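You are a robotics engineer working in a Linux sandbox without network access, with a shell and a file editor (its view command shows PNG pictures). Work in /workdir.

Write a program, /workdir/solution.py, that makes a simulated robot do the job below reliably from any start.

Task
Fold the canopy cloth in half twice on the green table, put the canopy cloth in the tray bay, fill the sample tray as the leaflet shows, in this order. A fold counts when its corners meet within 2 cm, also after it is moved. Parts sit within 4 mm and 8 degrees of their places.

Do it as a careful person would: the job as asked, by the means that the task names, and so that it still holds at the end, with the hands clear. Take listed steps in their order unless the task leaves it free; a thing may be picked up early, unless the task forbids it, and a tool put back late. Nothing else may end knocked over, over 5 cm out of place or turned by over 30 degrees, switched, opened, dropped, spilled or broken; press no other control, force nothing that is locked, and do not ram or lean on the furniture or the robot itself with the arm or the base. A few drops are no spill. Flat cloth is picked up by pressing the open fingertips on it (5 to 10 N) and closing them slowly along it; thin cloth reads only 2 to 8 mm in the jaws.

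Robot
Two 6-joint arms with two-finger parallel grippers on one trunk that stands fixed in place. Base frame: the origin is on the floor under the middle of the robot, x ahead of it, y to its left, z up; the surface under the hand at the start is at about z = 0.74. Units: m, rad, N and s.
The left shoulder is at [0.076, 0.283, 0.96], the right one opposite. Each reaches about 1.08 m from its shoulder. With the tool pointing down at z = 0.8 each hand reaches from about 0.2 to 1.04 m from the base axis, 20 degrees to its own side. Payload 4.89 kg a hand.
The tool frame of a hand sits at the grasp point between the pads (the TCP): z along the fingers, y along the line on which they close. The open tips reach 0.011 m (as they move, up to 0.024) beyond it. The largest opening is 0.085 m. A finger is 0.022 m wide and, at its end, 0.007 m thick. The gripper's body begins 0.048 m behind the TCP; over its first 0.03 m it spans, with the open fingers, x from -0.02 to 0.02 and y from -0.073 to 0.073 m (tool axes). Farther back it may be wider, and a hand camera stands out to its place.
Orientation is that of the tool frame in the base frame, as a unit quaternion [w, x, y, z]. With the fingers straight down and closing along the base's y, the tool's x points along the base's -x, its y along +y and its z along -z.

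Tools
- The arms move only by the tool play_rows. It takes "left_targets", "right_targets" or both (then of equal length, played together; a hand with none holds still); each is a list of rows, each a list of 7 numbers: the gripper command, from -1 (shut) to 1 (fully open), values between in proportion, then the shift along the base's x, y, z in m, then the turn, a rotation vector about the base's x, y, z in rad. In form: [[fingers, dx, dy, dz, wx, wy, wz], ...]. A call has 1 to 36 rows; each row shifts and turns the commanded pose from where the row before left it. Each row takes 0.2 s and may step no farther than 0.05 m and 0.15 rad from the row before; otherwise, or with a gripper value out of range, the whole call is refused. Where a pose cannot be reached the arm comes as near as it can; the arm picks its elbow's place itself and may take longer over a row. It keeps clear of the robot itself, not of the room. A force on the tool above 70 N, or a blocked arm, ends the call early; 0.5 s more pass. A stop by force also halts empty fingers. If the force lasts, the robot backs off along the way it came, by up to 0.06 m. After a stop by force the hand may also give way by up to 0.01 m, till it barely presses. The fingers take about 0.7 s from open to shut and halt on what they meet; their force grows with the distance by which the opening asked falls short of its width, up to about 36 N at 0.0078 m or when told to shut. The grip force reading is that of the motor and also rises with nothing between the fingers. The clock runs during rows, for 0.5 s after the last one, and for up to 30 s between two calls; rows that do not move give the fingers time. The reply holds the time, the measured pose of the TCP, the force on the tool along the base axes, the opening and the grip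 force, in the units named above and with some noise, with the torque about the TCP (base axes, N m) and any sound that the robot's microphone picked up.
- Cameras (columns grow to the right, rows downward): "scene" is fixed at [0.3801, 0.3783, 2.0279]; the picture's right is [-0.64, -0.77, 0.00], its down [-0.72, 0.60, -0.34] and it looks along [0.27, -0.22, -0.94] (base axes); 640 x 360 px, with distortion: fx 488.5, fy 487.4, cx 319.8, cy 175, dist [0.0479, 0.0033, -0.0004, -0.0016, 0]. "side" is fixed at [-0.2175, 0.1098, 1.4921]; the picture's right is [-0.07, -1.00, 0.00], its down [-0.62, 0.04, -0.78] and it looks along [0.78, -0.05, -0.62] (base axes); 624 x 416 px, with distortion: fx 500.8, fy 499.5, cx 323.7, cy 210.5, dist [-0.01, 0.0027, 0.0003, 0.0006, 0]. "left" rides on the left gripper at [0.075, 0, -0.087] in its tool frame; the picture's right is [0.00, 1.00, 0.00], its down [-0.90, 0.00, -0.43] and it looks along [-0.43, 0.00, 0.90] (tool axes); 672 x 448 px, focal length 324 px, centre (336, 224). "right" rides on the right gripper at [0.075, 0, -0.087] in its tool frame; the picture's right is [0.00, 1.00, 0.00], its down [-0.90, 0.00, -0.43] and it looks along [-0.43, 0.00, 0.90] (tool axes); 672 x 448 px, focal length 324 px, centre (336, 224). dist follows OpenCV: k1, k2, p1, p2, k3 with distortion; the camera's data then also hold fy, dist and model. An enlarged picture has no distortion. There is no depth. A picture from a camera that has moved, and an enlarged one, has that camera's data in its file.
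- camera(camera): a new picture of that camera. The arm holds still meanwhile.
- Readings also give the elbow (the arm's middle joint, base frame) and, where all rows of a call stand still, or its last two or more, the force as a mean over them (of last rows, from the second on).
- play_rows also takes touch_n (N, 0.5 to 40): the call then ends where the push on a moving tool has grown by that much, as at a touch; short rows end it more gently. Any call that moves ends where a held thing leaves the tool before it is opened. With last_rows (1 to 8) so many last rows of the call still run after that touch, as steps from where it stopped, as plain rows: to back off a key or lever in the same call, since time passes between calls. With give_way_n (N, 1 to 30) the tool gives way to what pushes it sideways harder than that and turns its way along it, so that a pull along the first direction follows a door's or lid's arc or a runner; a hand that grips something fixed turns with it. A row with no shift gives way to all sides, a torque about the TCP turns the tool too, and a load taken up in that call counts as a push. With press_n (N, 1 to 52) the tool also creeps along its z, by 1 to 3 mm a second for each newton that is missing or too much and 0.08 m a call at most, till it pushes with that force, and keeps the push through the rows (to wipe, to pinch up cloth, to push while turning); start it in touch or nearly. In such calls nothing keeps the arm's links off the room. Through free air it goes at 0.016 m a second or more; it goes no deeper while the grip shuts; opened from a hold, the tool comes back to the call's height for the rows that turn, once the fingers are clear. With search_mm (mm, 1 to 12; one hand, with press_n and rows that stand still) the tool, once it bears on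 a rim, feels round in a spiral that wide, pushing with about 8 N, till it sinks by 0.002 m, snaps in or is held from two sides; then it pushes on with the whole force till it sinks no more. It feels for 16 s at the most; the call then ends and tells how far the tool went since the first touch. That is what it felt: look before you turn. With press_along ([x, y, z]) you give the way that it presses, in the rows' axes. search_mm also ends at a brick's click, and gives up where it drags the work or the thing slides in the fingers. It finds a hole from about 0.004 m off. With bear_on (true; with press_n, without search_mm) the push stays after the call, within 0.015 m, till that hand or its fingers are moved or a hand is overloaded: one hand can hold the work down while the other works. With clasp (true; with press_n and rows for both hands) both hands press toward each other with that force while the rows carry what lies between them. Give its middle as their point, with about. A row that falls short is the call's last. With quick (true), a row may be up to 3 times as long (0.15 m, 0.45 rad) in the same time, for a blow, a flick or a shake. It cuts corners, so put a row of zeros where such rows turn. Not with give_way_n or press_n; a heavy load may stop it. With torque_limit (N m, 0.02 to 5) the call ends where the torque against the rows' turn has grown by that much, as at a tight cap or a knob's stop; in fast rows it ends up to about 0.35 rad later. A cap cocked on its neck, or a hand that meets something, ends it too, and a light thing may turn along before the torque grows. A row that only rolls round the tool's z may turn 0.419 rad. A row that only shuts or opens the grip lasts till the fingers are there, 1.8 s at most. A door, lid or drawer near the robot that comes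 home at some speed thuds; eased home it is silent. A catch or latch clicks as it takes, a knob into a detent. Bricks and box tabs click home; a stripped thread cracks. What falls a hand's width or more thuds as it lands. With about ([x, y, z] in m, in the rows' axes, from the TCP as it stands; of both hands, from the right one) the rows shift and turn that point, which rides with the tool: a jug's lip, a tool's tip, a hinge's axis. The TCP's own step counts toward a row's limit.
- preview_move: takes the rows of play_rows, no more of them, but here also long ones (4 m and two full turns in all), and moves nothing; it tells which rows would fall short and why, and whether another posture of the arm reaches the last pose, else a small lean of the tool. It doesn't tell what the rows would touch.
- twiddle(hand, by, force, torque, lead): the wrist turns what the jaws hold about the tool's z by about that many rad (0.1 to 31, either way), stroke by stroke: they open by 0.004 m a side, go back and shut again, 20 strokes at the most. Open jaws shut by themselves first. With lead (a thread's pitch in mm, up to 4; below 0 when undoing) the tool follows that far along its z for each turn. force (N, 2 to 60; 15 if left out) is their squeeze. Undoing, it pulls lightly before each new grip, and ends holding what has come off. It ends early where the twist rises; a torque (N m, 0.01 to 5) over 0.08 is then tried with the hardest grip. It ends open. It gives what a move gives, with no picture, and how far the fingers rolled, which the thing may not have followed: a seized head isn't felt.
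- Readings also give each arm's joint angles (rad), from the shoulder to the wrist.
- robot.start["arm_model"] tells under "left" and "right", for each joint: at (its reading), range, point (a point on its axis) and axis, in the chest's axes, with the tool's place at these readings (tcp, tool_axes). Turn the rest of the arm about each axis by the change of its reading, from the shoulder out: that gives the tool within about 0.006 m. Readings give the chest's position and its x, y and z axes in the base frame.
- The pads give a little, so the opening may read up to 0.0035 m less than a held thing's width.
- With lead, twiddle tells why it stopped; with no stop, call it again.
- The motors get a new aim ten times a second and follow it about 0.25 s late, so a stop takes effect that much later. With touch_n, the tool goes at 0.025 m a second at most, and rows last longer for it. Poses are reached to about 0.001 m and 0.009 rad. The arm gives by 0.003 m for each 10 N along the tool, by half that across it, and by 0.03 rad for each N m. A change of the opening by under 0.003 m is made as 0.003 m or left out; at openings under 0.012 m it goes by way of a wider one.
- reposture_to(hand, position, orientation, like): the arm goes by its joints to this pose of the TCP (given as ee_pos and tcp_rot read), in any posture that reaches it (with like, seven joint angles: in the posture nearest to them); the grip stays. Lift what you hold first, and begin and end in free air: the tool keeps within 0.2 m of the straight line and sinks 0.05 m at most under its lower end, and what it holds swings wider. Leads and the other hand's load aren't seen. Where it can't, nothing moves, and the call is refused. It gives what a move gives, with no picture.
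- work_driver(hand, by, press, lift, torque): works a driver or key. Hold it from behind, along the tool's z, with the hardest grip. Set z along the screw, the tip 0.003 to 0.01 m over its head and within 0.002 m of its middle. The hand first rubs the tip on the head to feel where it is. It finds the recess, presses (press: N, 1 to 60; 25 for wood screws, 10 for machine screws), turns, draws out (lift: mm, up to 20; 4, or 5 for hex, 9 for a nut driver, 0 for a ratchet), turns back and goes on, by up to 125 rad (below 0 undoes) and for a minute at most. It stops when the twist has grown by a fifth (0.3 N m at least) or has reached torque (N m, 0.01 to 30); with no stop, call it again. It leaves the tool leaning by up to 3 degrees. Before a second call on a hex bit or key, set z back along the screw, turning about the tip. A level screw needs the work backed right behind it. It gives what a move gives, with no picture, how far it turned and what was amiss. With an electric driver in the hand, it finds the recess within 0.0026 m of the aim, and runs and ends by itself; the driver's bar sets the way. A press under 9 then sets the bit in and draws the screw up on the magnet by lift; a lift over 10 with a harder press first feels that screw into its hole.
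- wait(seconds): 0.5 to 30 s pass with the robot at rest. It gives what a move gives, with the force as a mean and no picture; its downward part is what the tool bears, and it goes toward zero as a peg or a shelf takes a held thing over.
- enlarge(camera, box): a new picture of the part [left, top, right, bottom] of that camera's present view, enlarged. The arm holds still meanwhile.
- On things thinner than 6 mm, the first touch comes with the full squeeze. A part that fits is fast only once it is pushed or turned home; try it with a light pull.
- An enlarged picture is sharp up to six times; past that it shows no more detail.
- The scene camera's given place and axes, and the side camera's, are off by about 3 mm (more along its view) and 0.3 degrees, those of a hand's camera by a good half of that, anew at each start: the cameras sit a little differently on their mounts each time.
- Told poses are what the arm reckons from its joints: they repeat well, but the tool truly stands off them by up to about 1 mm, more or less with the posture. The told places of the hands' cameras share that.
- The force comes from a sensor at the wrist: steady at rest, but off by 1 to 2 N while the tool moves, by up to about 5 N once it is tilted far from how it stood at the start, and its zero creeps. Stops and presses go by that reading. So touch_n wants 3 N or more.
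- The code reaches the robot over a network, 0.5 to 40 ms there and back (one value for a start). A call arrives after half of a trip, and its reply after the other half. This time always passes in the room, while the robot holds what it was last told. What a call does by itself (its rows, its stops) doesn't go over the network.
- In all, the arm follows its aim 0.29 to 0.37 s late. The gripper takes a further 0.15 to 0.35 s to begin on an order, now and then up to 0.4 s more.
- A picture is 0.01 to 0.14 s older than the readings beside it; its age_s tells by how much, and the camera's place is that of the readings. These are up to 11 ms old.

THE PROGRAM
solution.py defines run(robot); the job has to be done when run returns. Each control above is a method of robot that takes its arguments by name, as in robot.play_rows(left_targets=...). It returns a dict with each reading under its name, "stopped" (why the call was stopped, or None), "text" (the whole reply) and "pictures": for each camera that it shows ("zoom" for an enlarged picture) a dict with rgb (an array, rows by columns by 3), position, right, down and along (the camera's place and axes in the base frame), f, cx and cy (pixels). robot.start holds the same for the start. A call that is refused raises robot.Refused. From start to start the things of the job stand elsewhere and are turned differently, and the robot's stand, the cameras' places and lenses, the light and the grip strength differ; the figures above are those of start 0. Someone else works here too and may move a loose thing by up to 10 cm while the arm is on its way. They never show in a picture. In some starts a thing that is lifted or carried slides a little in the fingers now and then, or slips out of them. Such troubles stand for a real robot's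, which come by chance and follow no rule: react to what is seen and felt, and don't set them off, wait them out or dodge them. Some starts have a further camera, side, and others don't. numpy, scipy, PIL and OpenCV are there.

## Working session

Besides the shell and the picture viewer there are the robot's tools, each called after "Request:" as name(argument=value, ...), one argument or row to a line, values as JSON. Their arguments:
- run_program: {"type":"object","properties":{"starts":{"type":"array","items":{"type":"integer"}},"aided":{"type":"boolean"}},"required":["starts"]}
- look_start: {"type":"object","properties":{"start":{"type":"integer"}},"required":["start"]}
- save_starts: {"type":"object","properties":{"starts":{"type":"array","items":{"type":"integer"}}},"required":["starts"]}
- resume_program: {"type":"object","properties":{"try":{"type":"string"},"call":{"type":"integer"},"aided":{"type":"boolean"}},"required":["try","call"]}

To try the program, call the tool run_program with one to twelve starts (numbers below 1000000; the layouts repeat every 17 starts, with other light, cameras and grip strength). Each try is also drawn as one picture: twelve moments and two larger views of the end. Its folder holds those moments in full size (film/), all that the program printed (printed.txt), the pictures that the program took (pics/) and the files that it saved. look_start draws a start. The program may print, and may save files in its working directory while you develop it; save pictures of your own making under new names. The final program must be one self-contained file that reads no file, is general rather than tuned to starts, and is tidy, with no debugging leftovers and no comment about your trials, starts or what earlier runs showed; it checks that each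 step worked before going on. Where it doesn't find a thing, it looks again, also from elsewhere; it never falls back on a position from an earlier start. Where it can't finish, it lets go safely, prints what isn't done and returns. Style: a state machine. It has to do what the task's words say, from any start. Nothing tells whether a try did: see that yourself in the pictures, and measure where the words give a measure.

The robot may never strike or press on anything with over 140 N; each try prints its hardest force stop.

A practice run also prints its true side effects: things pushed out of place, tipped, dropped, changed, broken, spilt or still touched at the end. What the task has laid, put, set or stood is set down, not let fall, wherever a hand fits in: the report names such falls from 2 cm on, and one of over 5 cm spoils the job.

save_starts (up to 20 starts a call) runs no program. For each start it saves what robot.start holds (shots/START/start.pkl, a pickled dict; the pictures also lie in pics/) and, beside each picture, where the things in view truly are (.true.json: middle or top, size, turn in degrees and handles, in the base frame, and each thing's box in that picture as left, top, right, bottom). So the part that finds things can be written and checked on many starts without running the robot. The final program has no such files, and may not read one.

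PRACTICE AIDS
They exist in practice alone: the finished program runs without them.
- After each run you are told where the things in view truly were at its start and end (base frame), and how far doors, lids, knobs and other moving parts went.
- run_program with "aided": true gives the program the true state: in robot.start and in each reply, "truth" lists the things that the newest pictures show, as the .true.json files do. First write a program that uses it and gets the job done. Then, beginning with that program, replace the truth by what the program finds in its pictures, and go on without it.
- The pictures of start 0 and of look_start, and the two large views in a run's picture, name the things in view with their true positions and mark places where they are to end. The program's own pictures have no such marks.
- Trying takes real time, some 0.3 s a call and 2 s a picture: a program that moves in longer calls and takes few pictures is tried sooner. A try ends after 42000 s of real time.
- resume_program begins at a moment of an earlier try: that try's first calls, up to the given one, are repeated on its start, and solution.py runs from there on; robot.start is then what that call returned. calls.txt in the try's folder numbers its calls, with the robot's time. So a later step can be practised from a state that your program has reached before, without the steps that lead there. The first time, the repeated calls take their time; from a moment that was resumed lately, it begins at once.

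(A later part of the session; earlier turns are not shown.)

```bash
cd /workdir; cat src/g_job.py
```

```text
# ---------------------------------------------------------------- the job

class Job:
    """The state machine: each state does one step, checks it and returns the next state."""

    OVERVIEW = (121, 0, 551, 287)

    def __init__(self, robot):
        self.rig = Rig(robot)
        self.tray = Tray()
        self.spreader = Spreader(self.rig, self.tray)
        self.smoother = Smoother(self.rig, self.tray)
        self.folder = Folder(self.rig, self.tray)
        self.scooper = Scooper(self.rig, self.tray)
        self.filler = Filler(self.rig, self.tray)
        self.part, self.move = self.filler.parts[0], None
        self.sheet = self.way = self.at_edge = None
        self.turn = 0.0
        self.cloth_place = np.array([-0.06, -0.13])
        self.remedies = ((self.smoother.ease_out, 0.0065), (self.smoother.stretch_out, 0.0085),
                         (self.smoother.brush_out, 0.0095), (self.smoother.pat_out, 0.0065))
        self.due, self.treated, self.skews = [], collections.Counter(), []
        self.free_corners = []
        self.folded = self.in_bay = False
        self.tray_seen = True
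        self.tries = collections.Counter()
        self.resume = self.reason = None

    def run(self):
        state = self.find_work_place
        while state:
            try:
                state = state()
            except Exception as error:
                self.reason = f"the step {state.__name__} failed ({error})"
                state = self.recover if self.resume and not self.spent("recover", 6) else None
        self.report()

    def spent(self, step, most):
        """Counts a try at this step; True once there have been too many."""
        self.tries[step] += 1
        return self.tries[step] > most

    def give_up(self, reason):
        self.reason = reason
        return self.finish

    # -- the work place

    def find_work_place(self):
        rig = self.rig
        views = [View(rig.robot.start["pictures"]["scene"], rig.frame)]
        frame = find_table(views)
        if frame is None:
            rig.move({hand: [rig.pose(hand).moved(0.15 * UP)] for hand in HANDS})
            frame = find_table([rig.view(camera) for camera in rig.robot.start["pictures"]])
        if frame is None:
            self.reason = "the green table was not found"
            return None
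        rig.frame = frame
        rig.blocks["table"] = Block((0, 0), TABLE, 0.0)
        rig.blocks["parts"] = Block((0.475, 0.0), (0.26, 0.66), 0.08)
        rig.move({hand: [rig.pose(hand).moved(max(0.32 - rig.pose(hand).p[2], 0) * UP)] for hand in HANDS})
        return self.find_front

    def fit_frame(self, target, distance):
        """Looks at the table there and sets the frame by those of its edges that show; False if none does."""
        rig = self.rig
        rig.make_way("left", rig.facing("left", at(target, 0), distance, np.pi / 2), JAW_MAX)
        error = table_error(rig.view("left"))
        if error:
            rig.frame = Frame(rig.frame.to_base(error.origin), rig.frame.yaw + error.yaw)
        return bool(error)

    def find_front(self):
        self.resume = self.find_front
        if any(self.fit_frame((x, FRONT + 0.065), 0.35) for x in (0.0, -0.15, 0.15)):
            return self.find_tray
        return self.give_up("the table's front edge was not found")

    def find_tray(self):
        rig, self.resume = self.rig, self.find_tray
        for target in ((0.1, -0.08), (0.25, -0.12), (-0.1, -0.1)):
            self.fit_frame(target, 0.62)
            view = rig.view("left")
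            leaflet = Leaflet.search(view)
            if leaflet and self.tray.search(view):
                rig.blocks["leaflet"] = leaflet
                return self.calibrate
        return self.give_up("the sample tray and its leaflet were not found")

    def calibrate(self):
        """Finds how each hand's camera sits on its mount, from pictures of the sockets from several sides."""
        rig = self.rig
        for hand in HANDS:
            target, views = self.tray.place([0.0, -0.085], PLATE), []
            for turn, distance in ((-1.2, 0.42), (-1.2, 0.24), (0.0, 0.24), (1.2, 0.24)):
                rig.make_way(hand, rig.facing(hand, target, distance, rig.bearing(hand, target) + turn), JAW_MAX)
                views.append(rig.view(hand))
            error = self.tray.calibrate(views)
            if error is None:
                return self.give_up("the sockets did not show clearly") if self.spent("calibrate", 2) else self.find_tray
            rig.mounts[hand] += error
        rig.blocks["tray"] = self.tray.block()
        return self.inspect_flat

    def track_tray(self, view):
        """Brings the tray's place up to date; False if the view does not show it."""
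        found = self.tray.follow(view, (0.008, 0.004, 0.002)) or self.tray.search(view)
        self.rig.blocks["tray"] = self.tray.block()
        return found

    def see_tray(self, hand):
        """Looks at the tray, from farther off if need be; False if it is not found."""
        rig = self.rig
        for distance in (0.35, 0.6):
            rig.make_way(hand, rig.facing(hand, self.tray.place([0.0, -0.06]), distance), JAW_MAX)
            if self.track_tray(rig.view(hand)):
                return True
        return False

    # -- the cloth

    def see_cloth(self, distance=0.6, hand="left"):
        """Looks at the cloth from over it, from elsewhere if need be; False if it is not found."""
        rig = self.rig
        places = [self.cloth_place, (-0.05, -0.15), (0.2, -0.1), (-0.3, -0.1)]
        for _ in range(6):
            if not places:
                break
            place = places.pop(0)
            rig.make_way(hand, rig.facing(hand, at(place, 0), distance, np.pi / 2), JAW_MAX)
            view = rig.view(hand, self.OVERVIEW)
            if distance >= 0.6 and view.shows(self.tray.place([0.0, -0.085])):
                self.track_tray(view)
            self.sheet = Sheet(view, place, 0.28, self.tray)
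            if self.sheet.found:
                self.cloth_place = self.sheet.middle
                if self.sheet.whole or norm(self.sheet.middle - place) < 0.01 and distance >= 0.6:
                    return True
                places.insert(0, self.sheet.middle)
            distance = 0.6
        return self.sheet.found

    def inspect_flat(self):
        self.resume, self.folded = self.inspect_flat, False
        if not self.see_cloth():
            return self.give_up("the cloth was not found")
        sheet = self.sheet
        if not sheet.open or self.spreader.slid:
            return self.spread
        flaws = sheet.flaws()
        if flaws.max() > 0.04 and not self.spreader.stalled:
            return self.spread
        if not self.folder.in_place(sheet):
            return self.centre
        self.due = [(step, k) for step, (_, least) in enumerate(self.remedies) for k, flaw in enumerate(flaws)
                    if step >= self.treated[k] and flaw > least and self.may_yield(k, flaw)]
        if self.due:
            return self.smooth
        if not self.clean_diagonals():
            return self.turn_over
        if not sheet.measures(SIDE, SIDE, 0.02):
            return self.spread
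        return self.square_up if abs(self.skew()) > 0.005 and len(self.skews) < 3 else self.choose_fold

    def may_yield(self, k, flaw):
        """No remedy helps a corner that is tucked under, or a sharp pleat that shortens its edge only a little."""
        tucked = flaw > 0.022 and self.treated[k]
        pleated = flaw < 0.01 and self.sheet.notch(k) > 0.007
        return not tucked and not pleated

    def leeway(self):
        """The factor on what is put up with in the flat cloth; it grows each time the cloth has to be turned over."""
        return 1 + 0.04 * self.tries["turn over"]

    def clean_diagonals(self):
        """The pairs of opposite corners without a pleat, the best first; none unless all corners are spread."""
        sheet, flaws = self.sheet, self.sheet.flaws()
        if any(max(flaws[k] / 0.0105, sheet.bluntness(k) / 0.0095) > self.leeway() for k in range(4)):
            return []
        faults = {pair: max(max(flaws[k] / 0.008, sheet.notch(k) / 0.0045) for k in pair) for pair in ((1, 3), (0, 2))}
        return [pair for pair in sorted(faults, key=faults.get) if faults[pair] < self.leeway()]

    def skew(self):
        """The skew that the cloth will have once it is lifted, when part of what was pulled out of it springs back."""
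        return self.sheet.skew() + np.clip(0.35 * sum(self.skews[:1]), -0.008, 0.008)

    def laid_anew(self):
        self.treated, self.skews = collections.Counter(), []

    def spread(self):
        place = None if self.spent("spread", 240) else self.spreader.advance(self.sheet)
        if place is None:
            return self.give_up("the cloth could not be spread out")
        self.laid_anew()
        self.cloth_place = place
        return self.inspect_flat

    def centre(self):
        self.treated["slides"] += 1
        if self.treated["slides"] > 5 or not self.folder.centre(self.sheet):
            return self.spread
        self.cloth_place = self.rig.tip("left")[:2]
        return self.inspect_flat

    def smooth(self):
        step, corner = self.due[0]
        self.remedies[step][0](self.sheet, corner)
        self.treated[corner] = step + 1
        return self.inspect_flat

    def square_up(self):
        self.skews.append(self.skew())
        self.smoother.square_up(self.sheet, self.skews[-1])
        return self.inspect_flat

    def turn_over(self):
        """Brings what is tucked under to the top: the longer part is folded under, and its corners are spread next."""
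        if not self.folder.grips(self.sheet, Folder.UNEVEN):
            return self.centre
        if self.spent("turn over", 30):
            return self.give_up("the cloth could not be laid flat")
        if not self.folder.fold(self.sheet, Folder.NEAR_UNDER, Folder.UNEVEN) or not self.see_cloth():
            return self.inspect_flat
        self.spreader.unfold(self.sheet)
        return self.spread

    def choose_fold(self):
        """Two opposite corners must lie flat: one ends on top of the packet, and the second fold sweeps over the other."""
        for pair in self.clean_diagonals():
            (low, top), (high, _) = sorted((self.folder.corner_height(self.sheet, k), k) for k in pair)
            if max(low / 0.0055, high / 0.0085) < self.leeway():
                self.way, self.free_corners = (Folder.FAR_UNDER, [0, 1]) if top >= 2 else (Folder.NEAR_UNDER, [2, 3])
                self.turn = np.pi / 2 if top in (0, 3) else -np.pi / 2
                self.scooper.side = 1 if top % 2 else -1
                return self.fold_once
        return self.turn_over

    def fold_once(self):
        if self.spent("fold", 30):
            return self.give_up("the cloth could not be folded")
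        self.laid_anew()
        if not self.folder.fold(self.sheet, self.way):
            return self.inspect_flat
        self.spreader.forget()
        self.cloth_place = np.array([self.folder.right_edge() - 0.14, -0.235])
        return self.inspect_strip

    def inspect_strip(self):
        if not self.see_cloth(0.45) or not self.sheet.measures(SIDE, SIDE / 2, 0.018):
            return self.inspect_flat
        if not self.corners_meet(0.01):
            return self.undo_fold
        self.scooper.choose_place(self.scooper.fold_place(), self.sheet.sides()[[0, 2]].mean())
        self.at_edge = self.fold_again
        return self.bring_to_edge

    def corners_meet(self, slack):
        return max(self.sheet.bluntness(k) for k in self.free_corners) < slack + 0.0005 * max(self.tries["undo"] - 2, 0)

    def undo_fold(self):
        self.tries["undo"] += 1
        self.spreader.peel_next(self.sheet.corners()[self.free_corners])
        self.folded = False
        return self.spread

    def bring_to_edge(self):
        if self.spent("edge", 60) or not self.scooper.swing(self.sheet, self.turn):
            return self.give_up("the cloth could not be brought to the table's edge")
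        self.cloth_place = self.scooper.goal()
        return self.inspect_edge

    def measure_edge(self):
        self.scooper.choose_place(self.scooper.x, self.scooper.depth)
        return self.inspect_edge

    def inspect_edge(self):
        if not self.see_cloth(0.2 + 1.07 * self.scooper.depth):
            return self.inspect_flat
        if norm(self.sheet.middle - self.scooper.goal()) < 0.04:
            self.turn = 0.0
        return self.at_edge if self.scooper.in_place(self.sheet) else self.bring_to_edge

    def fold_again(self):
        if self.spent("fold", 30):
            return self.give_up("the cloth could not be folded a second time")
        if not self.scooper.fold(self.sheet):
            return self.measure_edge
        self.cloth_place = np.array([self.scooper.x, -0.26])
        return self.inspect_packet

    def inspect_packet(self):
        if not self.see_cloth(0.35):
            return self.inspect_flat
        if self.sheet.measures(SIDE / 2, SIDE, 0.025):
            return self.inspect_edge
        return self.pat_packet if self.sheet.measures(SIDE / 2, SIDE / 2, 0.025) else self.inspect_flat

    def pat_packet(self):
        self.free_corners = [2 if self.scooper.side > 0 else 3]
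        self.smoother.pat_packet(self.sheet, *self.free_corners)
        if not self.see_cloth(0.35):
            return self.inspect_flat
        self.folded = self.sheet.measures(SIDE / 2, SIDE / 2, 0.015) and self.corners_meet(0.0062)
        if not self.folded:
            return self.undo_fold
        self.scooper.choose_place(min(self.scooper.right_edge() - 0.08, 0.0), self.sheet.sides()[[1, 3]].mean())
        self.turn, self.at_edge = np.pi, self.stow
        return self.bring_to_edge

    def stow(self):
        if self.spent("stow", 10):
            return self.give_up("the cloth could not be put in the bay")
        if not self.see_tray(self.scooper.carrier()):
            return self.give_up("the sample tray was not found again")
        if not self.scooper.stow(self.sheet):
            return self.measure_edge
        self.cloth_place, self.free_corners = self.tray.place(BAY)[:2], [0 if self.scooper.side > 0 else 1]
        return self.inspect_bay

    def inspect_bay(self):
        hand = self.scooper.carrier()
        self.see_tray(hand)
        if not self.see_cloth(0.35, hand) or not self.sheet.measures(SIDE / 2, SIDE / 2, 0.03):
            return self.inspect_flat
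        if self.sheet.bluntness(*self.free_corners) > 0.005 and not self.treated["pats"]:
            return self.pat_in_bay
        corners = self.tray.frame.from_base([at(xy, 0) for xy in self.sheet.corners()])
        self.folded = self.sheet.measures(SIDE / 2 + 0.004, SIDE / 2 + 0.004, 0.013) and self.corners_meet(0.007)
        self.in_bay = self.folded and inside(corners, BAY_SIZE + 0.02, BAY).all()
        return self.survey if self.in_bay else self.undo_fold

    def pat_in_bay(self):
        self.treated["pats"] += 1
        self.smoother.pat_in_bay(self.scooper.carrier(), self.sheet, *self.free_corners)
        return self.inspect_bay

    # -- the parts

    def survey(self):
        """Finds the loose parts; after the first time it looks over the tray and the rest of the table too."""
        rig, filler, again = self.rig, self.filler, self.spent("survey", 1)
        self.resume = self.lose_track
        rig.make_way("right", rig.pose("right"))
        views = filler.survey([(0.45, 0.14), (0.45, -0.08), (0.45, -0.29)])
        if again:
            views += filler.survey([(0.2, -0.25), (0.2, -0.05), (-0.03, -0.17)])
            any(filler.see_tray(view, afresh=True) for view in views[3:])
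        find_parts(filler.parts, views, self.tray, [rig.blocks["leaflet"]])
        filler.note_places()
        return self.next_part

    def next_part(self):
        part = self.part = next((part for part in self.filler.parts if not part.seated), None)
        if part is None:
            return self.finish
        if self.spent(part.name, 10):
            return self.give_up(f"the {part.name} and the parts after it are not in the tray")
        if part.foot is None:
            return self.survey
        return self.examine_part if part.doubtful else self.sight_part

    def lose_track(self):
        self.part.doubtful = True
        return self.survey

    def sight_part(self):
        filler, part = self.filler, self.part
        self.move = filler.planner.move(part)
        for _ in range(2):
            seen_from = self.move
            if seen_from is None or not filler.sight(part, seen_from.start):
                return self.lose_track
            if filler.crowded(part) and not self.spent(f"crowded {part.name}", 1):
                return self.survey
            self.move = filler.planner.move(part)
            if self.move and abs(wrap(self.move.start.yaw - seen_from.start.yaw)) < 0.3:
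                break
        return self.pick_part

    def examine_part(self):
        filler, part, spot = self.filler, self.part, self.part.middle()
        if not filler.examine(part):
            part.not_at.append(spot)
            return self.lose_track
        part.doubtful = False
        if filler.is_home(part):
            return self.count_part
        self.move = filler.planner.move(part)
        return self.pick_part

    def pick_part(self):
        if self.move is None:
            return self.lose_track
        if self.filler.pick(self.part, self.move.start):
            return self.carry_part
        return self.release_part

    def carry_part(self):
        if self.filler.carry(self.part, self.move):
            return self.seat_part if self.move.seats else self.set_part_down
        if self.filler.holds(self.move.end) and not self.spent(f"stopped {self.part.name}", 2):
            return self.carry_part
        return self.release_part

    def release_part(self):
        self.filler.release(self.move.start)
        return self.lose_track

    def set_part_down(self):
        self.part.doubtful = not self.part.upright()
        self.filler.lower(self.move)
        self.filler.let_go(self.move.end)
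        self.part.take_pose(self.move.goal)
        return self.next_part if self.tray_seen else self.survey

    def seat_part(self):
        filler, part, move, before = self.filler, self.part, self.move, self.tray.frame
        part.foot = move.goal.foot + self.rig.pose("right").p - move.end.on(move.goal).p
        self.tray_seen = filler.see_tray(self.rig.view("right")) or self.spent(f"tray for {part.name}", 1)
        end = move.end._replace(yaw=move.end.yaw + wrap(self.tray.frame.yaw - before.yaw))
        self.move = move._replace(end=end, goal=filler.planner.home(part))
        if self.tray_seen and filler.insert(self.move, 0.0017 if self.tries[f"insert {part.name}"] % 2 else 0.001):
            filler.let_go(end)
            return self.check_seat
        self.tries[f"insert {part.name}"] += 1
        aside = filler.holds(end) and filler.planner.aside(part, self.move)
        self.move = aside or self.move
        return self.carry_part if aside else self.release_part

    def check_seat(self):
        filler, part = self.filler, self.part
        part.take_pose(self.move.goal)
        shown = filler.sight(part, self.move.end)
        filler.see_tray(filler.wide)
        may_lean_unseen = part.kind in (KINDS["runner"], KINDS["ferrule"])
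        return self.count_part if shown and filler.is_home(part) and not may_lean_unseen else self.examine_part

    def count_part(self):
        self.part.seated = True
        self.tray.open.discard(self.part.socket)
        self.filler.note_places()
        return self.next_part

    # -- the end

    def free_hands(self):
        """Sets down what a hand may still hold, and draws both hands up."""
        rig = self.rig
        for hand in HANDS:
            if rig.width(hand) > rig.jaws[hand] + (0.004 if rig.jaws[hand] else 0.0006):
                rig.go(hand, rig.pose(hand).moved(-(rig.tip(hand)[2] + 0.005) * UP), touch_n=4)
                rig.set_jaws({hand: max(rig.width(hand) + 0.009, 0.025)})
            if rig.tip(hand)[2] < 0.1:
                rig.go(hand, rig.pose(hand).moved(0.1 * UP), speed=0.08)

    def recover(self):
        """After a refused call or another fault, the job goes on from a new look."""
        self.free_hands()
        self.spreader.forget()
        return self.resume if self.tries["recover"] < 5 else self.finish

    def finish(self):
        self.resume = self.finish
        self.free_hands()
        self.rig.move({hand: [self.rig.rest(hand)] for hand in HANDS})

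    def report(self):
        steps = [("fold the cloth in half twice", self.folded), ("put the cloth in the tray bay", self.in_bay)]
        steps += [(f"set the {part.name} in its socket", part.seated) for part in self.filler.parts]
        undone = [step for step, done in steps if not done]
        print(f"Stopped, as {self.reason}. Not done: {'; '.join(undone)}." if undone else "All steps are done.")


def run(robot):
    Job(robot).run()
```

```bash
cd /workdir; grep -n "^class \|    def " src/d_cloth.py; sed -n '/^class Scooper/,$p' src/d_cloth.py
```

```text
9:class Pinch:
12:    def __init__(self, pose, steady=0.0, lay_yaw=None):
15:    def spot(self):
18:    def shut(self):
22:class ClothHands:
27:    def __init__(self, rig, tray):
30:    def right_edge(self):
34:    def level(self, hand, xy, yaw, opening=PINCH, shift=0.0, without=()):
47:    def across(self, hand, xy, way):
52:    def hover(self, hand, pose, height):
57:    def touch_down(self, poses):
62:    def work_jaws(self, grips, start, end, force):
75:    def approach(self, grips):
79:    def come_down(self, poses):
83:    def hold_down(self, hand):
86:    def gather(self, grips):
90:    def pinch(self, grips):
102:    def holds(self, hand):
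105:    def holding(self, grips):
108:    def unpinch(self, grips, stroke=False):
121:    def rise(self, hands, height):
124:    def leave(self, hands):
130:    def slide(self, hand, sheet, opening, track):
136:        def footing(k):
154:class Smoother(ClothHands):
159:    def _pat(self, hand, spots, way, travel, floor=0.0):
173:    def _sweep(self, xy, way, first, last, lean, force):
189:    def _corner(sheet, k):
195:    def ease_out(self, sheet, k):
202:    def stretch_out(self, sheet, k, span=0.05):
207:    def pat_out(self, sheet, k):
212:    def brush_out(self, sheet, k):
219:    def square_up(self, sheet, skew):
234:    def _pats(self, sheet, k):
240:    def pat_packet(self, sheet, k):
244:    def pat_in_bay(self, hand, sheet, k):
251:class Spreader(ClothHands):
261:    def __init__(self, rig, tray):
265:    def forget(self):
270:    def unfold(self, sheet):
276:    def peel_next(self, corners):
281:    def advance(self, sheet):
303:    def _recall(self, sheet):
318:    def _worth(self, tip):
324:    def _pairs(self, sheet):
342:    def _lay_spot(self, hand, yaw):
349:    def _lay_yaws(self, hand):
357:    def _grip(self, hand, sheet, tip, slant):
380:    def _grips(self, sheet, a, b):
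387:    def _gap(self, grips):
397:    def _slack_span(poses):
401:    def _arrange(self, sheet, a, b):
405:        def excess(turn):
424:    def _paths(self, grips, span, way):
438:    def _carry(self, grips, span, way, **options):
443:    def _take(self, grips, tips):
473:    def _fetch(self, sheet):
502:    def _peel(self, hand, pose):
518:class Folder(ClothHands):
530:    def grips(self, sheet, share=0.5):
546:    def in_place(self, sheet):
551:    def centre(self, sheet):
555:    def corner_height(self, sheet, k):
571:    def gather(self, grips):
574:    def fold(self, sheet, way, share=0.5):
600:    def _lay_poses(self, hand, x, way):
609:    def _centred(self, grip, sheet, view):
618:class Scooper(ClothHands):
629:    def __init__(self, rig, tray):
635:    def choose_place(self, x, depth):
645:    def _wanted_overhang(self):
649:    def goal(self):
652:    def overhang(self, sheet):
655:    def in_place(self, sheet):
659:    def swing(self, sheet, turn):
672:    def _resting(tip, yaw, lean, opening):
678:    def _work_upper_jaw(self, hand, tip, yaw, lean, openings):
686:    def _scoop(self, hand, x, sheet):
705:    def _carry(self, hand, poses, speed):
713:    def _let_go(self, hand):
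721:    def fold_place(self):
726:    def fold(self, sheet):
736:        def over(back, z, lean, aside=0.0):
740:        def arc(degrees, slack):
753:    def carrier(self):
757:    def _lay_poses(self, hand, x, near, length):
769:    def stow(self, sheet):
class Scooper(ClothHands):
    """Takes all layers of the folded cloth by an end that stands out over the table's front."""

    GAP = 0.003
    TO_CORNER = 0.02
    FLAT = 1.3
    YAW = np.pi
    # The turned end comes down steeply, so that its free corners don't droop, and from their side, so that they trail.
    LANDING = [(0.086, 0.109, 0.2, 0.012), (0.053, 0.087, 0.2, 0.022), (0.031, 0.055, 0.25, 0.026),
               (0.0155, 0.028, 0.35, 0.011), (0.007, 0.015, 0.6, 0.004), (0.003, 0.011, 0.9, 0.0)]

    def __init__(self, rig, tray):
        super().__init__(rig, tray)
        self.x, self.front, self.depth, self.swings = 0.0, FRONT, SIDE, 0
        # +1 if the strip's open edge lies on the right for the second fold, -1 if on the left.
        self.side = 1

    def choose_place(self, x, depth):
        """Measures the table's front at x, where folded cloth of this depth is to stand out over it."""
        rig = self.rig
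        for aside in (0.0, -0.15, 0.15):
            rig.make_way("left", rig.facing("left", [x + aside, -0.255, 0.0], 0.35, np.pi / 2), JAW_MAX)
            front = front_edge(rig.view("left"), x)
            if front:
                break
        self.x, self.front, self.depth, self.swings = x, front or FRONT, depth, 0

    def _wanted_overhang(self):
        """More for the packet than for the strip, as the ends of four layers differ more."""
        return 0.022 if self.depth > 0.75 * SIDE else 0.026

    def goal(self):
        return np.array([self.x, self.front - self._wanted_overhang() + self.depth / 2])

    def overhang(self, sheet):
        return self.depth - (sheet.corners()[2:, 1].mean() - self.front)

    def in_place(self, sheet):
        errors = [self.overhang(sheet) - self._wanted_overhang() + 0.001, sheet.corners()[:, 0].mean() - self.x, sheet.slant()]
        return (np.abs(errors) < np.multiply([0.007, 0.025, 0.06], max(1.0, self.swings / 4))).all()

    def swing(self, sheet, turn):
        """Slides the folded cloth to where it has room, turns it there till it is square to the table, and on to its place."""
        corners, goal = sheet.corners(), self.goal()
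        middle, self.swings = corners.mean(0), self.swings + 1
        if not turn and sheet.outline[:, 1].min() < self.front:
            middle = corners[2:].mean(0) - self.depth / 2 * left_of(toward(sheet.slant()))
        turn -= sheet.slant()
        reach = np.linalg.norm(corners - sheet.middle, axis=1).max()
        pivot = np.array([min(goal[0], self.right_edge() + 0.02 - reach), max(goal[1], FRONT + reach)])
        track = [(pivot, share * turn) for share in np.linspace(0, 1, 5)] if abs(turn) > 0.4 else []
        return self.slide("left", sheet, 0.075, track + [(goal + turned(sheet.middle - middle, turn), turn)])

    @staticmethod
    def _resting(tip, yaw, lean, opening):
        """The pose with the jaws one over the other and the lower fingertip at tip."""
        pose = Pose(tip, yaw, lean)
        lower = pose.axes[:, 1] * -np.sign(pose.axes[2, 1])
        return pose.moved(-finger_length(opening) * pose.axes[:, 2] - opening / 2 * lower)

    def _work_upper_jaw(self, hand, tip, yaw, lean, openings):
        """Takes the jaws through these openings while the lower fingertip stays at tip."""
        rig = self.rig
        steps = [rig.pose(hand).p] + [self._resting(tip, yaw, lean, opening).p for opening in openings]
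        rig.jaws[hand] = openings[-1]
        rig.play({hand: [rig.row(hand, b - a, jaws=opening) for a, b, opening in zip(steps, steps[1:], openings)]
                  + [rig.row(hand)] * 2})

    def _scoop(self, hand, x, sheet):
        """Sweeps the drooping layers up with the lower finger and shuts the jaws; False if they hold nothing."""
        rig, y = self.rig, self.front - self.GAP
        way = [(0.06, 0.1, 0.8), (0.065, 0.0, 1.15), (0.04, -0.04, self.FLAT), (0.0, -0.04, self.FLAT),
               (0.0, -0.022, self.FLAT), (0.007, -0.003, self.FLAT), (0.0, -0.003, self.FLAT)]
        poses = [self._resting([x, y - back, z], self.YAW, (0.0, lean), JAW_MAX) for back, z, lean in way]
        rig.make_way(hand, poses[0], JAW_MAX)
        if not sheet.unmoved(rig.view(hand), self.front + 0.02):
            return False
        rig.go(hand, *poses[1:3])
        rig.go(hand, poses[3], speed=0.08)
        rig.go(hand, *poses[4:], speed=0.03)
        self._work_upper_jaw(hand, [x, y - 0.001, -0.001], self.YAW, (0.0, self.FLAT), np.linspace(JAW_MAX, 0.0, 9)[1:])
        if rig.width(hand) > 0.001:
            return True
        rig.set_jaws({hand: JAW_MAX})
        rig.go(hand, *poses[1::-1])
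        return False

    def _carry(self, hand, poses, speed):
        """Takes the held cloth through these poses; False, with the hand drawn off, if it has lost the cloth."""
        self.rig.go(hand, *poses, speed=speed)
        if self.holds(hand):
            return True
        self.leave([hand])
        return False

    def _let_go(self, hand):
        """Opens the jaws a little and draws the lower finger out from under the cloth."""
        rig = self.rig
        pose = rig.pose(hand)
        self._work_upper_jaw(hand, rig.tip(hand), pose.yaw, pose.lean, [0.008, 0.016])
        out = rig.pose(hand).moved(at(-0.03 * unit(pose.lean), 0.0))
        rig.insist({hand: [self.hover(hand, out, height) for height in (0.022, 0.1)]}, speed=0.1)

    def fold_place(self):
        """The x at which the left hand reaches farthest over the table's front."""
        root = self.rig.frame.from_base(self.rig.arms["left"].root)
        return float(np.clip(root[0] + 0.255, -0.2, self.right_edge() - 0.075))

    def fold(self, sheet):
        """Turns the strip's near half over onto its far half; False if it was not lifted."""
        rig, hand, corners, side = self.rig, "left", sheet.corners(), self.side
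        x, held = corners[:2, 0].mean() + 0.003 * side, self.overhang(sheet) - self.GAP
        if not self._scoop(hand, x, sheet):
            return False
        near, far = corners[[1, 2] if side > 0 else [0, 3]]
        to_corner, radius = abs(near[0] - x) + 0.001, self.depth / 2 - held
        end = Frame([far[0], self.front + 0.008 + self.depth / 2, 0.0], 0.0)

        def over(back, z, lean, aside=0.0):
            tip = end.to_base([side * (aside - to_corner), -back, z])
            return self._resting(tip, self.YAW + end.yaw, turned([0.0, lean], end.yaw), 0.0)

        def arc(degrees, slack):
            angle = np.radians(degrees)
            back, z = (radius - slack) * toward(angle) + [self.depth / 2, 0.0]
            return over(back, z, np.clip(np.pi / 2 - angle - 0.3 * (degrees < 60), -most, 0.85))

        most = next((lean for lean in np.arange(0.9, 0.3, -0.05) if rig.reaches(hand, over(held, 0.011, -lean - 0.04))), 0.3)
        if self._carry(hand, [arc(14, 0.0)], 0.08) and self._carry(hand, [arc(k, 0.004) for k in (25, 45, 70, 90)], 0.1):
            end = strip_end(rig.view(hand), end, side)
            landing = [over(held + back, z, -min(lean, most), aside) for back, z, lean, aside in self.LANDING]
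            if self._carry(hand, landing[:3], 0.08) and self._carry(hand, landing[3:], 0.05):
                self._let_go(hand)
        return True

    def carrier(self):
        """The hand that reaches the bay with the least stretch."""
        return min(HANDS, key=lambda hand: self.rig.posture(hand, Pose(self.tray.place(BAY, 0.1), 0.0, (0.0, 0.5))).stretch)

    def _lay_poses(self, hand, x, near, length):
        """The way on which the hanging packet is laid with its held end at near, as flat as there is room for."""
        rig, turn = self.rig, self.tray.frame.yaw
        for last in np.arange(0.9, 0.45, -0.05):
            way = [(0.115, length + 0.07, 0.5), (0.11, length + 0.005, 0.5), (0.045, 0.068, 0.35 + 0.3 * last),
                   (0.012, 0.038, 0.2 + 0.6 * last), (0.0, 0.018, last)]
            poses = [rig.tipped(hand, self.tray.place([x, near + y], z), self.YAW + turn, turned([0.0, lean], turn))
                     for y, z, lean in way]
            if all(poses) and min(rig.room(hand, pose, 0.018, ["tray"]) for pose in poses) > 0.008:
                return poses
        return None

    def stow(self, sheet):
        """Lays the packet in the bay; False if it was not lifted."""
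        rig, hand, aside = self.rig, self.carrier(), -self.side * self.TO_CORNER
        x, y = sheet.corners()[:, 0].mean() + aside, self.front - self.GAP
        held = self.overhang(sheet) - self.GAP
        lift = [rig.tipped(hand, [x, y + on, z], self.YAW, (0.0, lean)) for on, z, lean in ((0.015, 0.05, 1.2), (0.08, 0.19, 0.5))]
        lay = self._lay_poses(hand, BAY[0] + aside, BAY[1] - self.depth / 2 + held + 0.005, self.depth - held)
        if not lay or not all(lift) or not self._scoop(hand, x, sheet):
            return False
        if self._carry(hand, lift + lay[:1], 0.12) and self._carry(hand, lay[1:], 0.06):
            self._let_go(hand)
        return True
```

```bash
cd /workdir; cat src/e_parts.py; cat t81.py
```

```text
# ---------------------------------------------------------------- seeing the parts

class Kind:
    """A sort of part, made of convex pieces of (height, radius) in mm.

    Upright, the fingertips go down to hold; toppled, it is taken at its waist.
    It looks the same after a turn by period, or after any turn if that is None.
    """

    def __init__(self, pieces, hold, waist, period=None):
        self.pieces = [np.vstack([Edges.ring((0, 0), r, z, 32).points for z, r in piece]) / 1000 for piece in pieces]
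        self.z, self.r = np.vstack(pieces).T / 1000
        self.height, self.radius = self.z[-1], self.r.max()
        self.hold, self.waist, self.period = hold, waist, period
        self.width = 2 * max(np.interp(hold, self.z, self.r), self.r[self.z >= hold].max())
        self.skin = np.vstack([Edges.ring((0, 0), np.interp(z, self.z, self.r), z, 12).points
                               for z in np.union1d(self.z, np.linspace(0, self.height, 8))])


KINDS = {
    "handle": Kind([[(0, 20), (76, 20), (78, 18.8)]], 0.055, 0.03, 2 * np.pi),
    "runner": Kind([[(0, 14), (2, 15), (7, 15), (12, 10)], [(14, 9), (41, 9)], [(42, 11.2), (45, 11.2)]], 0.028, 0.023, np.pi / 4),
    "knob": Kind([[(0, 17.3), (18, 18), (25, 17.4), (31, 13.7), (36, 7.5), (38, 1)]], 0.01, 0.016),
    "ferrule": Kind([[(0, 9), (3, 9.4), (12, 9.5), (25, 8.7), (40, 7), (55, 5)]], 0.009, 0.016),
    "finial": Kind([[(0, 12), (17, 12), (22, 11), (26, 8.3), (29, 4.3), (30, 1)]], 0.007, 0.013),
}

# Bounds of log(red / green), log(blue / green) and log(brightness), each less that of the table.
COLOURS = {
    "red": [(0.9, 3.0), (-0.4, 0.5), (-3.0, 0.2)],
    "black": [(-0.25, 0.35), (-0.25, 0.5), (-4.0, -0.9)],
    "blue": [(-1.0, 0.1), (0.55, 2.0), (-2.0, 0.3)],
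    "yellow": [(0.25, 0.7), (-3.0, -0.6), (-1.2, 0.5)],
    "white": [(0.1, 0.4), (0.05, 0.42), (-0.6, 2.0)],
    "brown": [(0.35, 0.8), (-0.4, 0.28), (-1.6, 0.2)],
    "pink": [(0.5, 0.95), (0.33, 0.8), (-0.6, 1.0)],
    "gold": [(0.1, 0.7), (-3.0, -0.5), (-1.8, 0.3)],
    "silver": [(0.1, 0.4), (0.05, 0.45), (-0.7, 2.0)],
    "teal": [(-1.5, -0.2), (0.1, 0.55), (-1.2, 0.4)],
}

# The leaflet's steps: each part with its socket. The handles' buttons face the tray's label.
LEAFLET = [("red", "handle", 0), ("black", "handle", 1), ("blue", "handle", 2), ("yellow", "handle", 3),
           ("black", "runner", 4), ("white", "runner", 7), ("brown", "knob", 5), ("pink", "knob", 6),
           ("brown", "ferrule", 8), ("gold", "ferrule", 11), ("silver", "finial", 9), ("teal", "finial", 10)]
BUTTON_HEADING = -np.pi / 2

# Half of the wire clip on a handle's top, whose closed end points to the button.
CLIP = np.array([(8.5, 0), (7.5, 4), (4.5, 6.5), (1, 7.3), (-3.5, 6.5), (-6.5, 4.7), (-8.3, 3), (-10.3, 4.5)]) / 1000


class Tints:
    """What a view shows: where the table or the tray's plate is bare, and where something strange covers them."""

    def __init__(self, view, tray, things=()):
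        self.view, self.plate = view.without(things), Block(tray.frame.origin, TRAY, PLATE, tray.frame.yaw)
        self.shades = np.sqrt(cv2.GaussianBlur(view.rgb.astype(np.float32), (0, 0), 1.0) / 255)
        green, colours = greenness(view.rgb), log_colours(view.rgb, 0.7)
        pixels = np.stack(np.meshgrid(np.arange(view.width), np.arange(view.height)), -1)
        if (green > 0.7).mean() > 0.05:
            tray.table_colour = np.median(colours[green > 0.7], 0)
        red, mid, blue = (colours - tray.table_colour).transpose(2, 0, 1)
        self.values = np.stack([red - mid, blue - mid, (red + mid + blue) / 3], -1)
        plate, vague = self._on_tray(tray, pixels)
        on_table = inside(view.ground(pixels), TABLE - 0.008) & (view.ray(pixels)[..., 2] < 0)
        self.judged = (on_table & ~vague | (green > 0.7)).astype(np.float32)
        self.bare = np.maximum(green * (self.values[..., 2] > -1.0), plate) * self.judged
        self.strange = self.judged - self.bare

    def _on_tray(self, tray, pixels):
        """The pixels that show the bare plate, and those of the tray on which a part would not stand out."""
        spots = tray.frame.from_base(self.view.ground(pixels, PLATE))[..., :2]
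        over = inside(spots, TRAY + 0.008) | inside(tray.frame.from_base(self.view.ground(pixels)), TRAY + 0.004)
        label = inside(spots, (0.103, 0.018), (0, -0.171))
        plain = inside(spots, (0.186, 0.172), (0, -0.086)) & ~label
        for centre, radius in SOCKETS:
            plain[over] &= np.linalg.norm(spots[over] - centre, axis=-1) > radius + 0.002
        sample = self.values[plain & (self.view.free > 0)]
        off = self.values - (np.median(sample, 0) if len(sample) > 200 else [0.25, 0.28, -0.2])
        tint = np.hypot(off[..., 0], off[..., 1])
        clear = (tint > 0.3 + 0.25 * label) | (off[..., 2] > 0.3) & ~label
        cloth = (spots[..., 1] > -0.005) & (off[..., 1] - off[..., 0] > 0.15)
        return plain & (tint < 0.2) & (np.abs(off[..., 2] + 0.25) < 0.55), over & (cloth | ~plain & ~clear)

    def match(self, colour):
        low, high = np.array(COLOURS[colour], np.float32).T
        return cv2.inRange(self.values, low, high) / np.float32(255) * self.strange

    def strange_area(self, centre, reach):
        """How much of the table around centre is covered by something unknown."""
        grid = Grid(centre[:2] - reach, centre[:2] + reach, 0.002)
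        points = grid.points()
        covered = self.view.shows(points) & (self.view.sample(points, self.strange) > 0.7) & inside(points, TABLE - 0.03)
        return ndimage.binary_opening(covered, iterations=2).sum() * grid.step ** 2


class Part:
    """One of the samples: where its foot is, if that is known, where its axis points, and how it is turned."""

    SLIDING, RISING, TUMBLING = np.array([1, 1, 0, 0, 0]), np.array([1, 1, 1, 0, 0]), np.ones(5)

    def __init__(self, colour, kind, socket):
        self.name, self.colour, self.kind, self.socket = f"{colour} {kind}", colour, KINDS[kind], socket
        self.foot, self.axes, self.turn = None, np.eye(3), None
        self.seated = self.doubtful = False
        self.not_at = []

    def placed(self, points):
        return self.foot + np.asarray(points) @ self.axes.T

    def points(self):
        return self.placed(self.kind.skin)

    def middle(self):
        return self.placed(0.45 * self.kind.height * UP)

    def tilt(self):
        return float(np.arccos(np.clip(self.axes[2, 2], -1, 1)))

    def upright(self):
        return self.tilt() < 0.2

    def block(self):
        span = self.kind.height * self.axes[:2, 2]
        return Block(self.foot[:2] + span / 2, (norm(span), 0.0), self.points()[:, 2].max(), heading(span), self.kind.radius)

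    def posed(self, middle, axes):
        """A copy of the part with its middle there."""
        part = copy.copy(self)
        part.foot, part.axes, part.turn = middle - 0.45 * self.kind.height * axes[:, 2], axes, None
        return part

    def standing(self, foot):
        return self.posed(foot + 0.45 * self.kind.height * UP, np.eye(3))

    def inverted(self):
        return self.posed(self.placed(0.55 * self.kind.height * UP), self.axes * [1, -1, -1])

    def take_pose(self, other):
        self.foot, self.axes, self.turn = other.foot, other.axes, other.turn

    # -- fitting its outline

    def _nudged(self, change):
        """A copy that is shifted, and tipped so that its ends shift by as much, about its middle."""
        spin = Rotation.from_rotvec(self.axes[:, :2] @ change[3:] / (0.5 * self.kind.height))
        return self.posed(self.middle() + change[:3], spin.as_matrix() @ self.axes)

    def _outline(self, view, spacing):
        """Points on its outline in the view, in its own axes, and their outward normals in the picture."""
        rims = []
        for piece in self.kind.pieces:
            pixels = view.pixel(self.placed(piece))
            order = cv2.convexHull(pixels.astype(np.float32), returnPoints=False)[:, 0]
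            sides = pixels[np.roll(order, -1)] - pixels[order]
            lengths = np.linalg.norm(sides, axis=1) + 1e-9
            rims.append((piece[order], pixels[order], sides[:, ::-1] * [1, -1] / lengths[:, None], lengths))
        found = []
        for points, _, normals, lengths in rims:
            marks = np.interp(np.arange(0, lengths.sum(), spacing), np.cumsum([0, *lengths]), np.arange(len(lengths) + 1))
            k = marks.astype(int) % len(lengths)
            points = points[k] + (marks % 1)[:, None] * (np.roll(points, -1, 0) - points)[k]
            pixels = view.pixel(self.placed(points))[:, None]
            outer = np.all([((pixels - corners) * out).sum(-1).max(1) > -0.3 for _, corners, out, _ in rims], 0)
            found.append(np.hstack([points, normals[k]])[outer])
        return np.hsplit(np.vstack(found), [3])

    def _probe(self, tints, cover, reach):
        """Across each point of its outline, how well the edge would fit at 81 steps; and the steps per change of pose."""
        view = tints.view
        scale = view.focal[0] / max((self.middle() - view.eye) @ view.axes[2], 0.05)
        points, normals = self._outline(view, 0.0015 * scale)
        pixels, step = view.pixel(self.placed(points)), scale * reach / 28
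        probes = (pixels[:, None] + step * np.arange(-40, 41)[:, None] * normals[:, None]).astype(np.float32)
        shades, cover, free = (cv2.remap(image, probes, None, cv2.INTER_LINEAR) for image in (tints.shades, cover, view.free))
        blur = max(0.8, 1.0 / step)
        slope = np.linalg.norm(ndimage.gaussian_filter1d(shades, blur, 1, order=1), axis=-1) * blur
        edge = np.clip((slope - ndimage.gaussian_filter1d(slope, 3 * blur, 1)) / 0.008 - 0.25, 0, 1)
        edge = ndimage.gaussian_filter1d(ndimage.maximum_filter1d(edge, 5, 1), 1.5, 1)
        band = int(np.clip(0.003 * scale / step, 4, 12))
        region = ndimage.correlate1d(cover, [1 / band] * band + [0] + [-1 / band] * band, 1)
        seen = ndimage.minimum_filter1d(free, 9, 1) * (tints.plate.gap(self.placed(points)) > 0)[:, None]
        moves = [((view.pixel(self._nudged(1e-4 * way).placed(points)) - pixels) * normals).sum(1) for way in np.eye(5)]
        return seen * (edge + 0.6 * region) / 1.6, seen[:, 40], np.array(moves) / (1e-4 * step)

    def fitted(self, sights, reaches, freedom):
        """A copy of the part whose outline fits these (Tints, cover) best, near its pose; and how well, 1 at best."""
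        part, score, chance = self, 0.0, np.random.default_rng(0)
        sights = [(tints, cover) for tints, cover in sights if tints.view.frames(self.points())]
        for reach in reaches if sights else ():
            merits, seen, moves = zip(*[part._probe(tints, cover, reach) for tints, cover in sights])
            merits, seen, moves = np.vstack(merits), np.concatenate(seen), np.hstack(moves)
            best, spread = np.zeros(5), 0.35 * reach * freedom
            for _ in range(4):
                changes = np.vstack([best, best + spread * chance.standard_normal((200, 5))])
                steps = np.clip(np.rint(40 + changes @ moves), 0, 80).astype(int)
                scores = merits[np.arange(len(merits)), steps].sum(1) / max(seen.sum(), 0.4 * len(seen))
                scores -= 0.02 * (np.linalg.norm(changes, axis=1) / reach) ** 2
                best, score, spread = changes[scores.argmax()], scores.max(), 0.45 * spread
            part = part._nudged(best)
        return part, float(score)

    def covers(self, sights):
        """Each of these Tints with a picture of how likely the part is what it shows."""
        return [(tints, 0.4 * tints.strange + 0.6 * tints.match(self.colour)) for tints in sights]

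    # -- finding it

    def _colour_score(self, sights, grid, levels, heights):
        """For each cell, how much of the part's colour shows at these heights over it: 1 at best, under 0 if bare."""
        total, weight = 0.0, 0.0
        near, wide = 0.4 * self.kind.radius / grid.step, int(6 * (self.kind.radius + self.kind.height / 4) / grid.step)
        for tints in sights:
            layers = np.dstack([tints.match(self.colour), tints.bare, tints.judged]) * tints.view.free[..., None]
            for z in heights:
                hits, bare, seen = tints.view.sample(grid.points() + (levels + z)[..., None] * UP, layers).transpose(2, 0, 1)
                total += cv2.GaussianBlur(hits - 0.7 * bare, (0, 0), near) - 2 * cv2.blur(hits, (wide, wide))
                weight += cv2.GaussianBlur(seen, (0, 0), near)
        return total / np.maximum(weight, len(heights))

    def find(self, sights, tray):
        """Puts the part, upright, where its colour and shape show best; False if they show nowhere."""
        grid = Grid([-0.3, FRONT], TABLE / 2, 0.003)
        points, covers = grid.points(), self.covers(sights)
        levels = PLATE * (tray.block().beside(points) < 0)
        score = np.maximum(*(self._colour_score(sights, grid, levels, heights)
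                             for heights in (np.array([0.3, 0.6, 0.9]) * self.kind.height, [self.kind.radius])))
        for spot in self.not_at:
            score[np.linalg.norm(points[..., :2] - spot[:2], axis=-1) < 0.025] = 0
        found = []
        for _ in range(4):
            _, top, _, cell = cv2.minMaxLoc(score)
            if top < 0.08:
                break
            part, shape = self.standing(at(grid.place(cell), levels[cell[::-1]])).fitted(covers, (0.02, 0.01), self.SLIDING)
            unmoved = self.foot is not None and norm((part.foot - self.foot)[:2]) < 0.01
            found.append((top + shape + 0.3 * (unmoved and top + shape > 0.55), unmoved, part))
            score[np.linalg.norm(points[..., :2] - grid.place(cell), axis=-1) < 0.025] = 0
        if not found:
            self.foot, self.doubtful, self.not_at = None, True, []
            return False
        merit, unmoved, part = max(found, key=lambda entry: entry[0])
        self.doubtful |= merit < 0.55 or self.foot is not None and not unmoved
        self.take_pose(part)
        return True

    def _likely_middle(self, covers):
        """The point near its place on which the pictures agree best that the part is there."""
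        grid = Grid(self.middle()[:2] - 0.051, self.middle()[:2] + 0.051, 0.003)
        cells = np.array([grid.points(z) for z in np.arange(0.003, 0.08, 0.003)])
        votes = sum(tints.view.sample(cells.reshape(-1, cells.shape[2], 3), (cover - 2 * tints.bare) * tints.view.free)
                    for tints, cover in covers).reshape(cells.shape[:3])
        votes = ndimage.gaussian_filter(np.maximum(votes, 0) ** 2, 0.3 * self.kind.radius / grid.step)
        labels, _ = ndimage.label(votes >= 0.6 * votes.max())
        return cells[labels == labels.flat[votes.argmax()]].mean(0)

    def _tumbled(self, covers, middle):
        """The best fit in any attitude near this middle."""
        starts = [Rotation.from_euler("yz", [tilt, 360 * k / count], degrees=True).as_matrix()
                  for tilt, count in ((0, 1), (45, 6), (90, 12), (135, 6), (180, 1)) for k in range(count)]
        parts = [self.posed(middle, axes) for axes in starts]
        for reaches, kept in (((0.014, 0.01), 7), ((0.01, 0.006, 0.004), 3), ((0.004, 0.003), 1)):
            fits = sorted((part.fitted(covers, reaches, self.TUMBLING) for part in parts), key=lambda fit: -fit[1])
            parts = [part for part, _ in fits[:kept]]
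        return fits[0]

    def examine(self, sights, tray):
        """Finds how the part lies near its place from close pictures from several sides; gives how well that fits.

        Little shows of a part in a socket, so other attitudes have to fit clearly better than that one.
        """
        covers = self.covers(sights)
        sunk = [self.standing(tray.place(SOCKETS[k][0], FLOOR)) for k in tray.open if SOCKETS[k][1] > self.kind.radius]
        fits = [part.fitted(covers, (0.006, 0.003), self.RISING) for part in sunk if norm((part.foot - self.middle())[:2]) < 0.03]
        fits = [(part, 1.2 * score) for part, score in fits]
        around = [self.middle() + at(0.015 * toward(k * np.pi / 3), 0) for k in range(6)]
        for middle in [self._likely_middle(covers), self.middle(), *around]:
            fits.append(self._tumbled(covers, middle))
            part, score = max(fits, key=lambda fit: fit[1])
            if score > 0.6:
                break
        self.take_pose(part)
        return score

    # -- its turn

    def read_turn(self, view):
        """Reads its turn off a close picture; False if it is a handle whose top does not show there."""
        if self.kind is KINDS["runner"]:
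            self.turn = self.notch_turn(view)
        if self.kind is KINDS["handle"]:
            self.turn, shine = self.clip_turn(view)
            return shine > 0.06
        return True

    def clip_turn(self, view):
        """Where the wire clip on a handle's top points, and how clearly it shows."""
        half = np.vstack([np.linspace(a, b, 4) for a, b in zip(CLIP, CLIP[1:])])
        wire = np.vstack([half, half * [1, -1]])
        grid = Grid([-0.015] * 2, [0.015] * 2, 0.0002)
        top = cv2.GaussianBlur(view.sample(self.placed(grid.points(self.kind.height - 0.001)), brightness(view.rgb)), (0, 0), 0.8)
        top = cv2.GaussianBlur(ndimage.grey_closing(top, 11) - ndimage.grey_opening(top, 11), (0, 0), 1.5)
        shifts = Grid([-0.0024] * 2, [0.0024] * 2, 0.0003).points()[..., :2].reshape(-1, 1, 2)
        shine, turn = max((grid.read(top, shifts + turned(wire, turn)).mean(1).max(), turn)
                          for turn in np.radians(np.arange(0, 360, 1.5)))
        return turn, shine - np.median(top)

    def notch_turn(self, view):
        """Where one of the eight notches in a runner's foot points."""
        ring = Edges.ring(self.foot, 0.0138, self.foot[2] + 0.005, 192)
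        angles = np.arctan2(ring.normals[:, 1], ring.normals[:, 0])
        facing = np.clip(np.cos(angles - heading(view.eye - self.foot)) + 0.5, 0, 1)
        shade = view.sample(ring.points[None], log_colours(view.rgb, 1.0))[0].mean(-1)
        shade = (shade - ndimage.uniform_filter1d(shade, 24, mode="wrap")) * facing
        return float(np.angle(-shade @ np.exp(8j * angles))) / 8


def find_parts(parts, views, tray, things):
    """Finds the loose parts, the biggest first; what a found one covers counts no more for the others."""
    sights = [Tints(view, tray, things + [part for part in parts if part.seated]) for view in views]
    for part in sorted(parts, key=lambda part: (-part.kind.radius * part.kind.height, part.colour == "black")):
        if not part.seated and part.find(sights, tray):
            for tints in sights:
                tints.view.hide(part.middle() + 0.85 * (part.points() - part.middle()))
from t80 import *
import time
cov=part.covers(S)
for k in sorted(tray.open):
    t=time.process_time();p,s=part._tumbled(cov,tray.place(SOCKETS[k][0],PLATE+.006));print(k,round(s,2),p.middle(),p.axes[:,2],round(time.process_time()-t,1))
grid=Grid([.1,FRONT],[.36,.08],.003);pts=grid.points(PLATE+.006)
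tot=sum(t.view.sample(pts,t.match('black')*t.view.free) for t in S);tot=cv2.GaussianBlur(tot,(0,0),2)
for _ in range(4):
    _,top,_,c=cv2.minMaxLoc(tot);print(top,grid.place(c));tot[np.linalg.norm(pts[...,:2]-grid.place(c),axis=-1)<.025]=0
```

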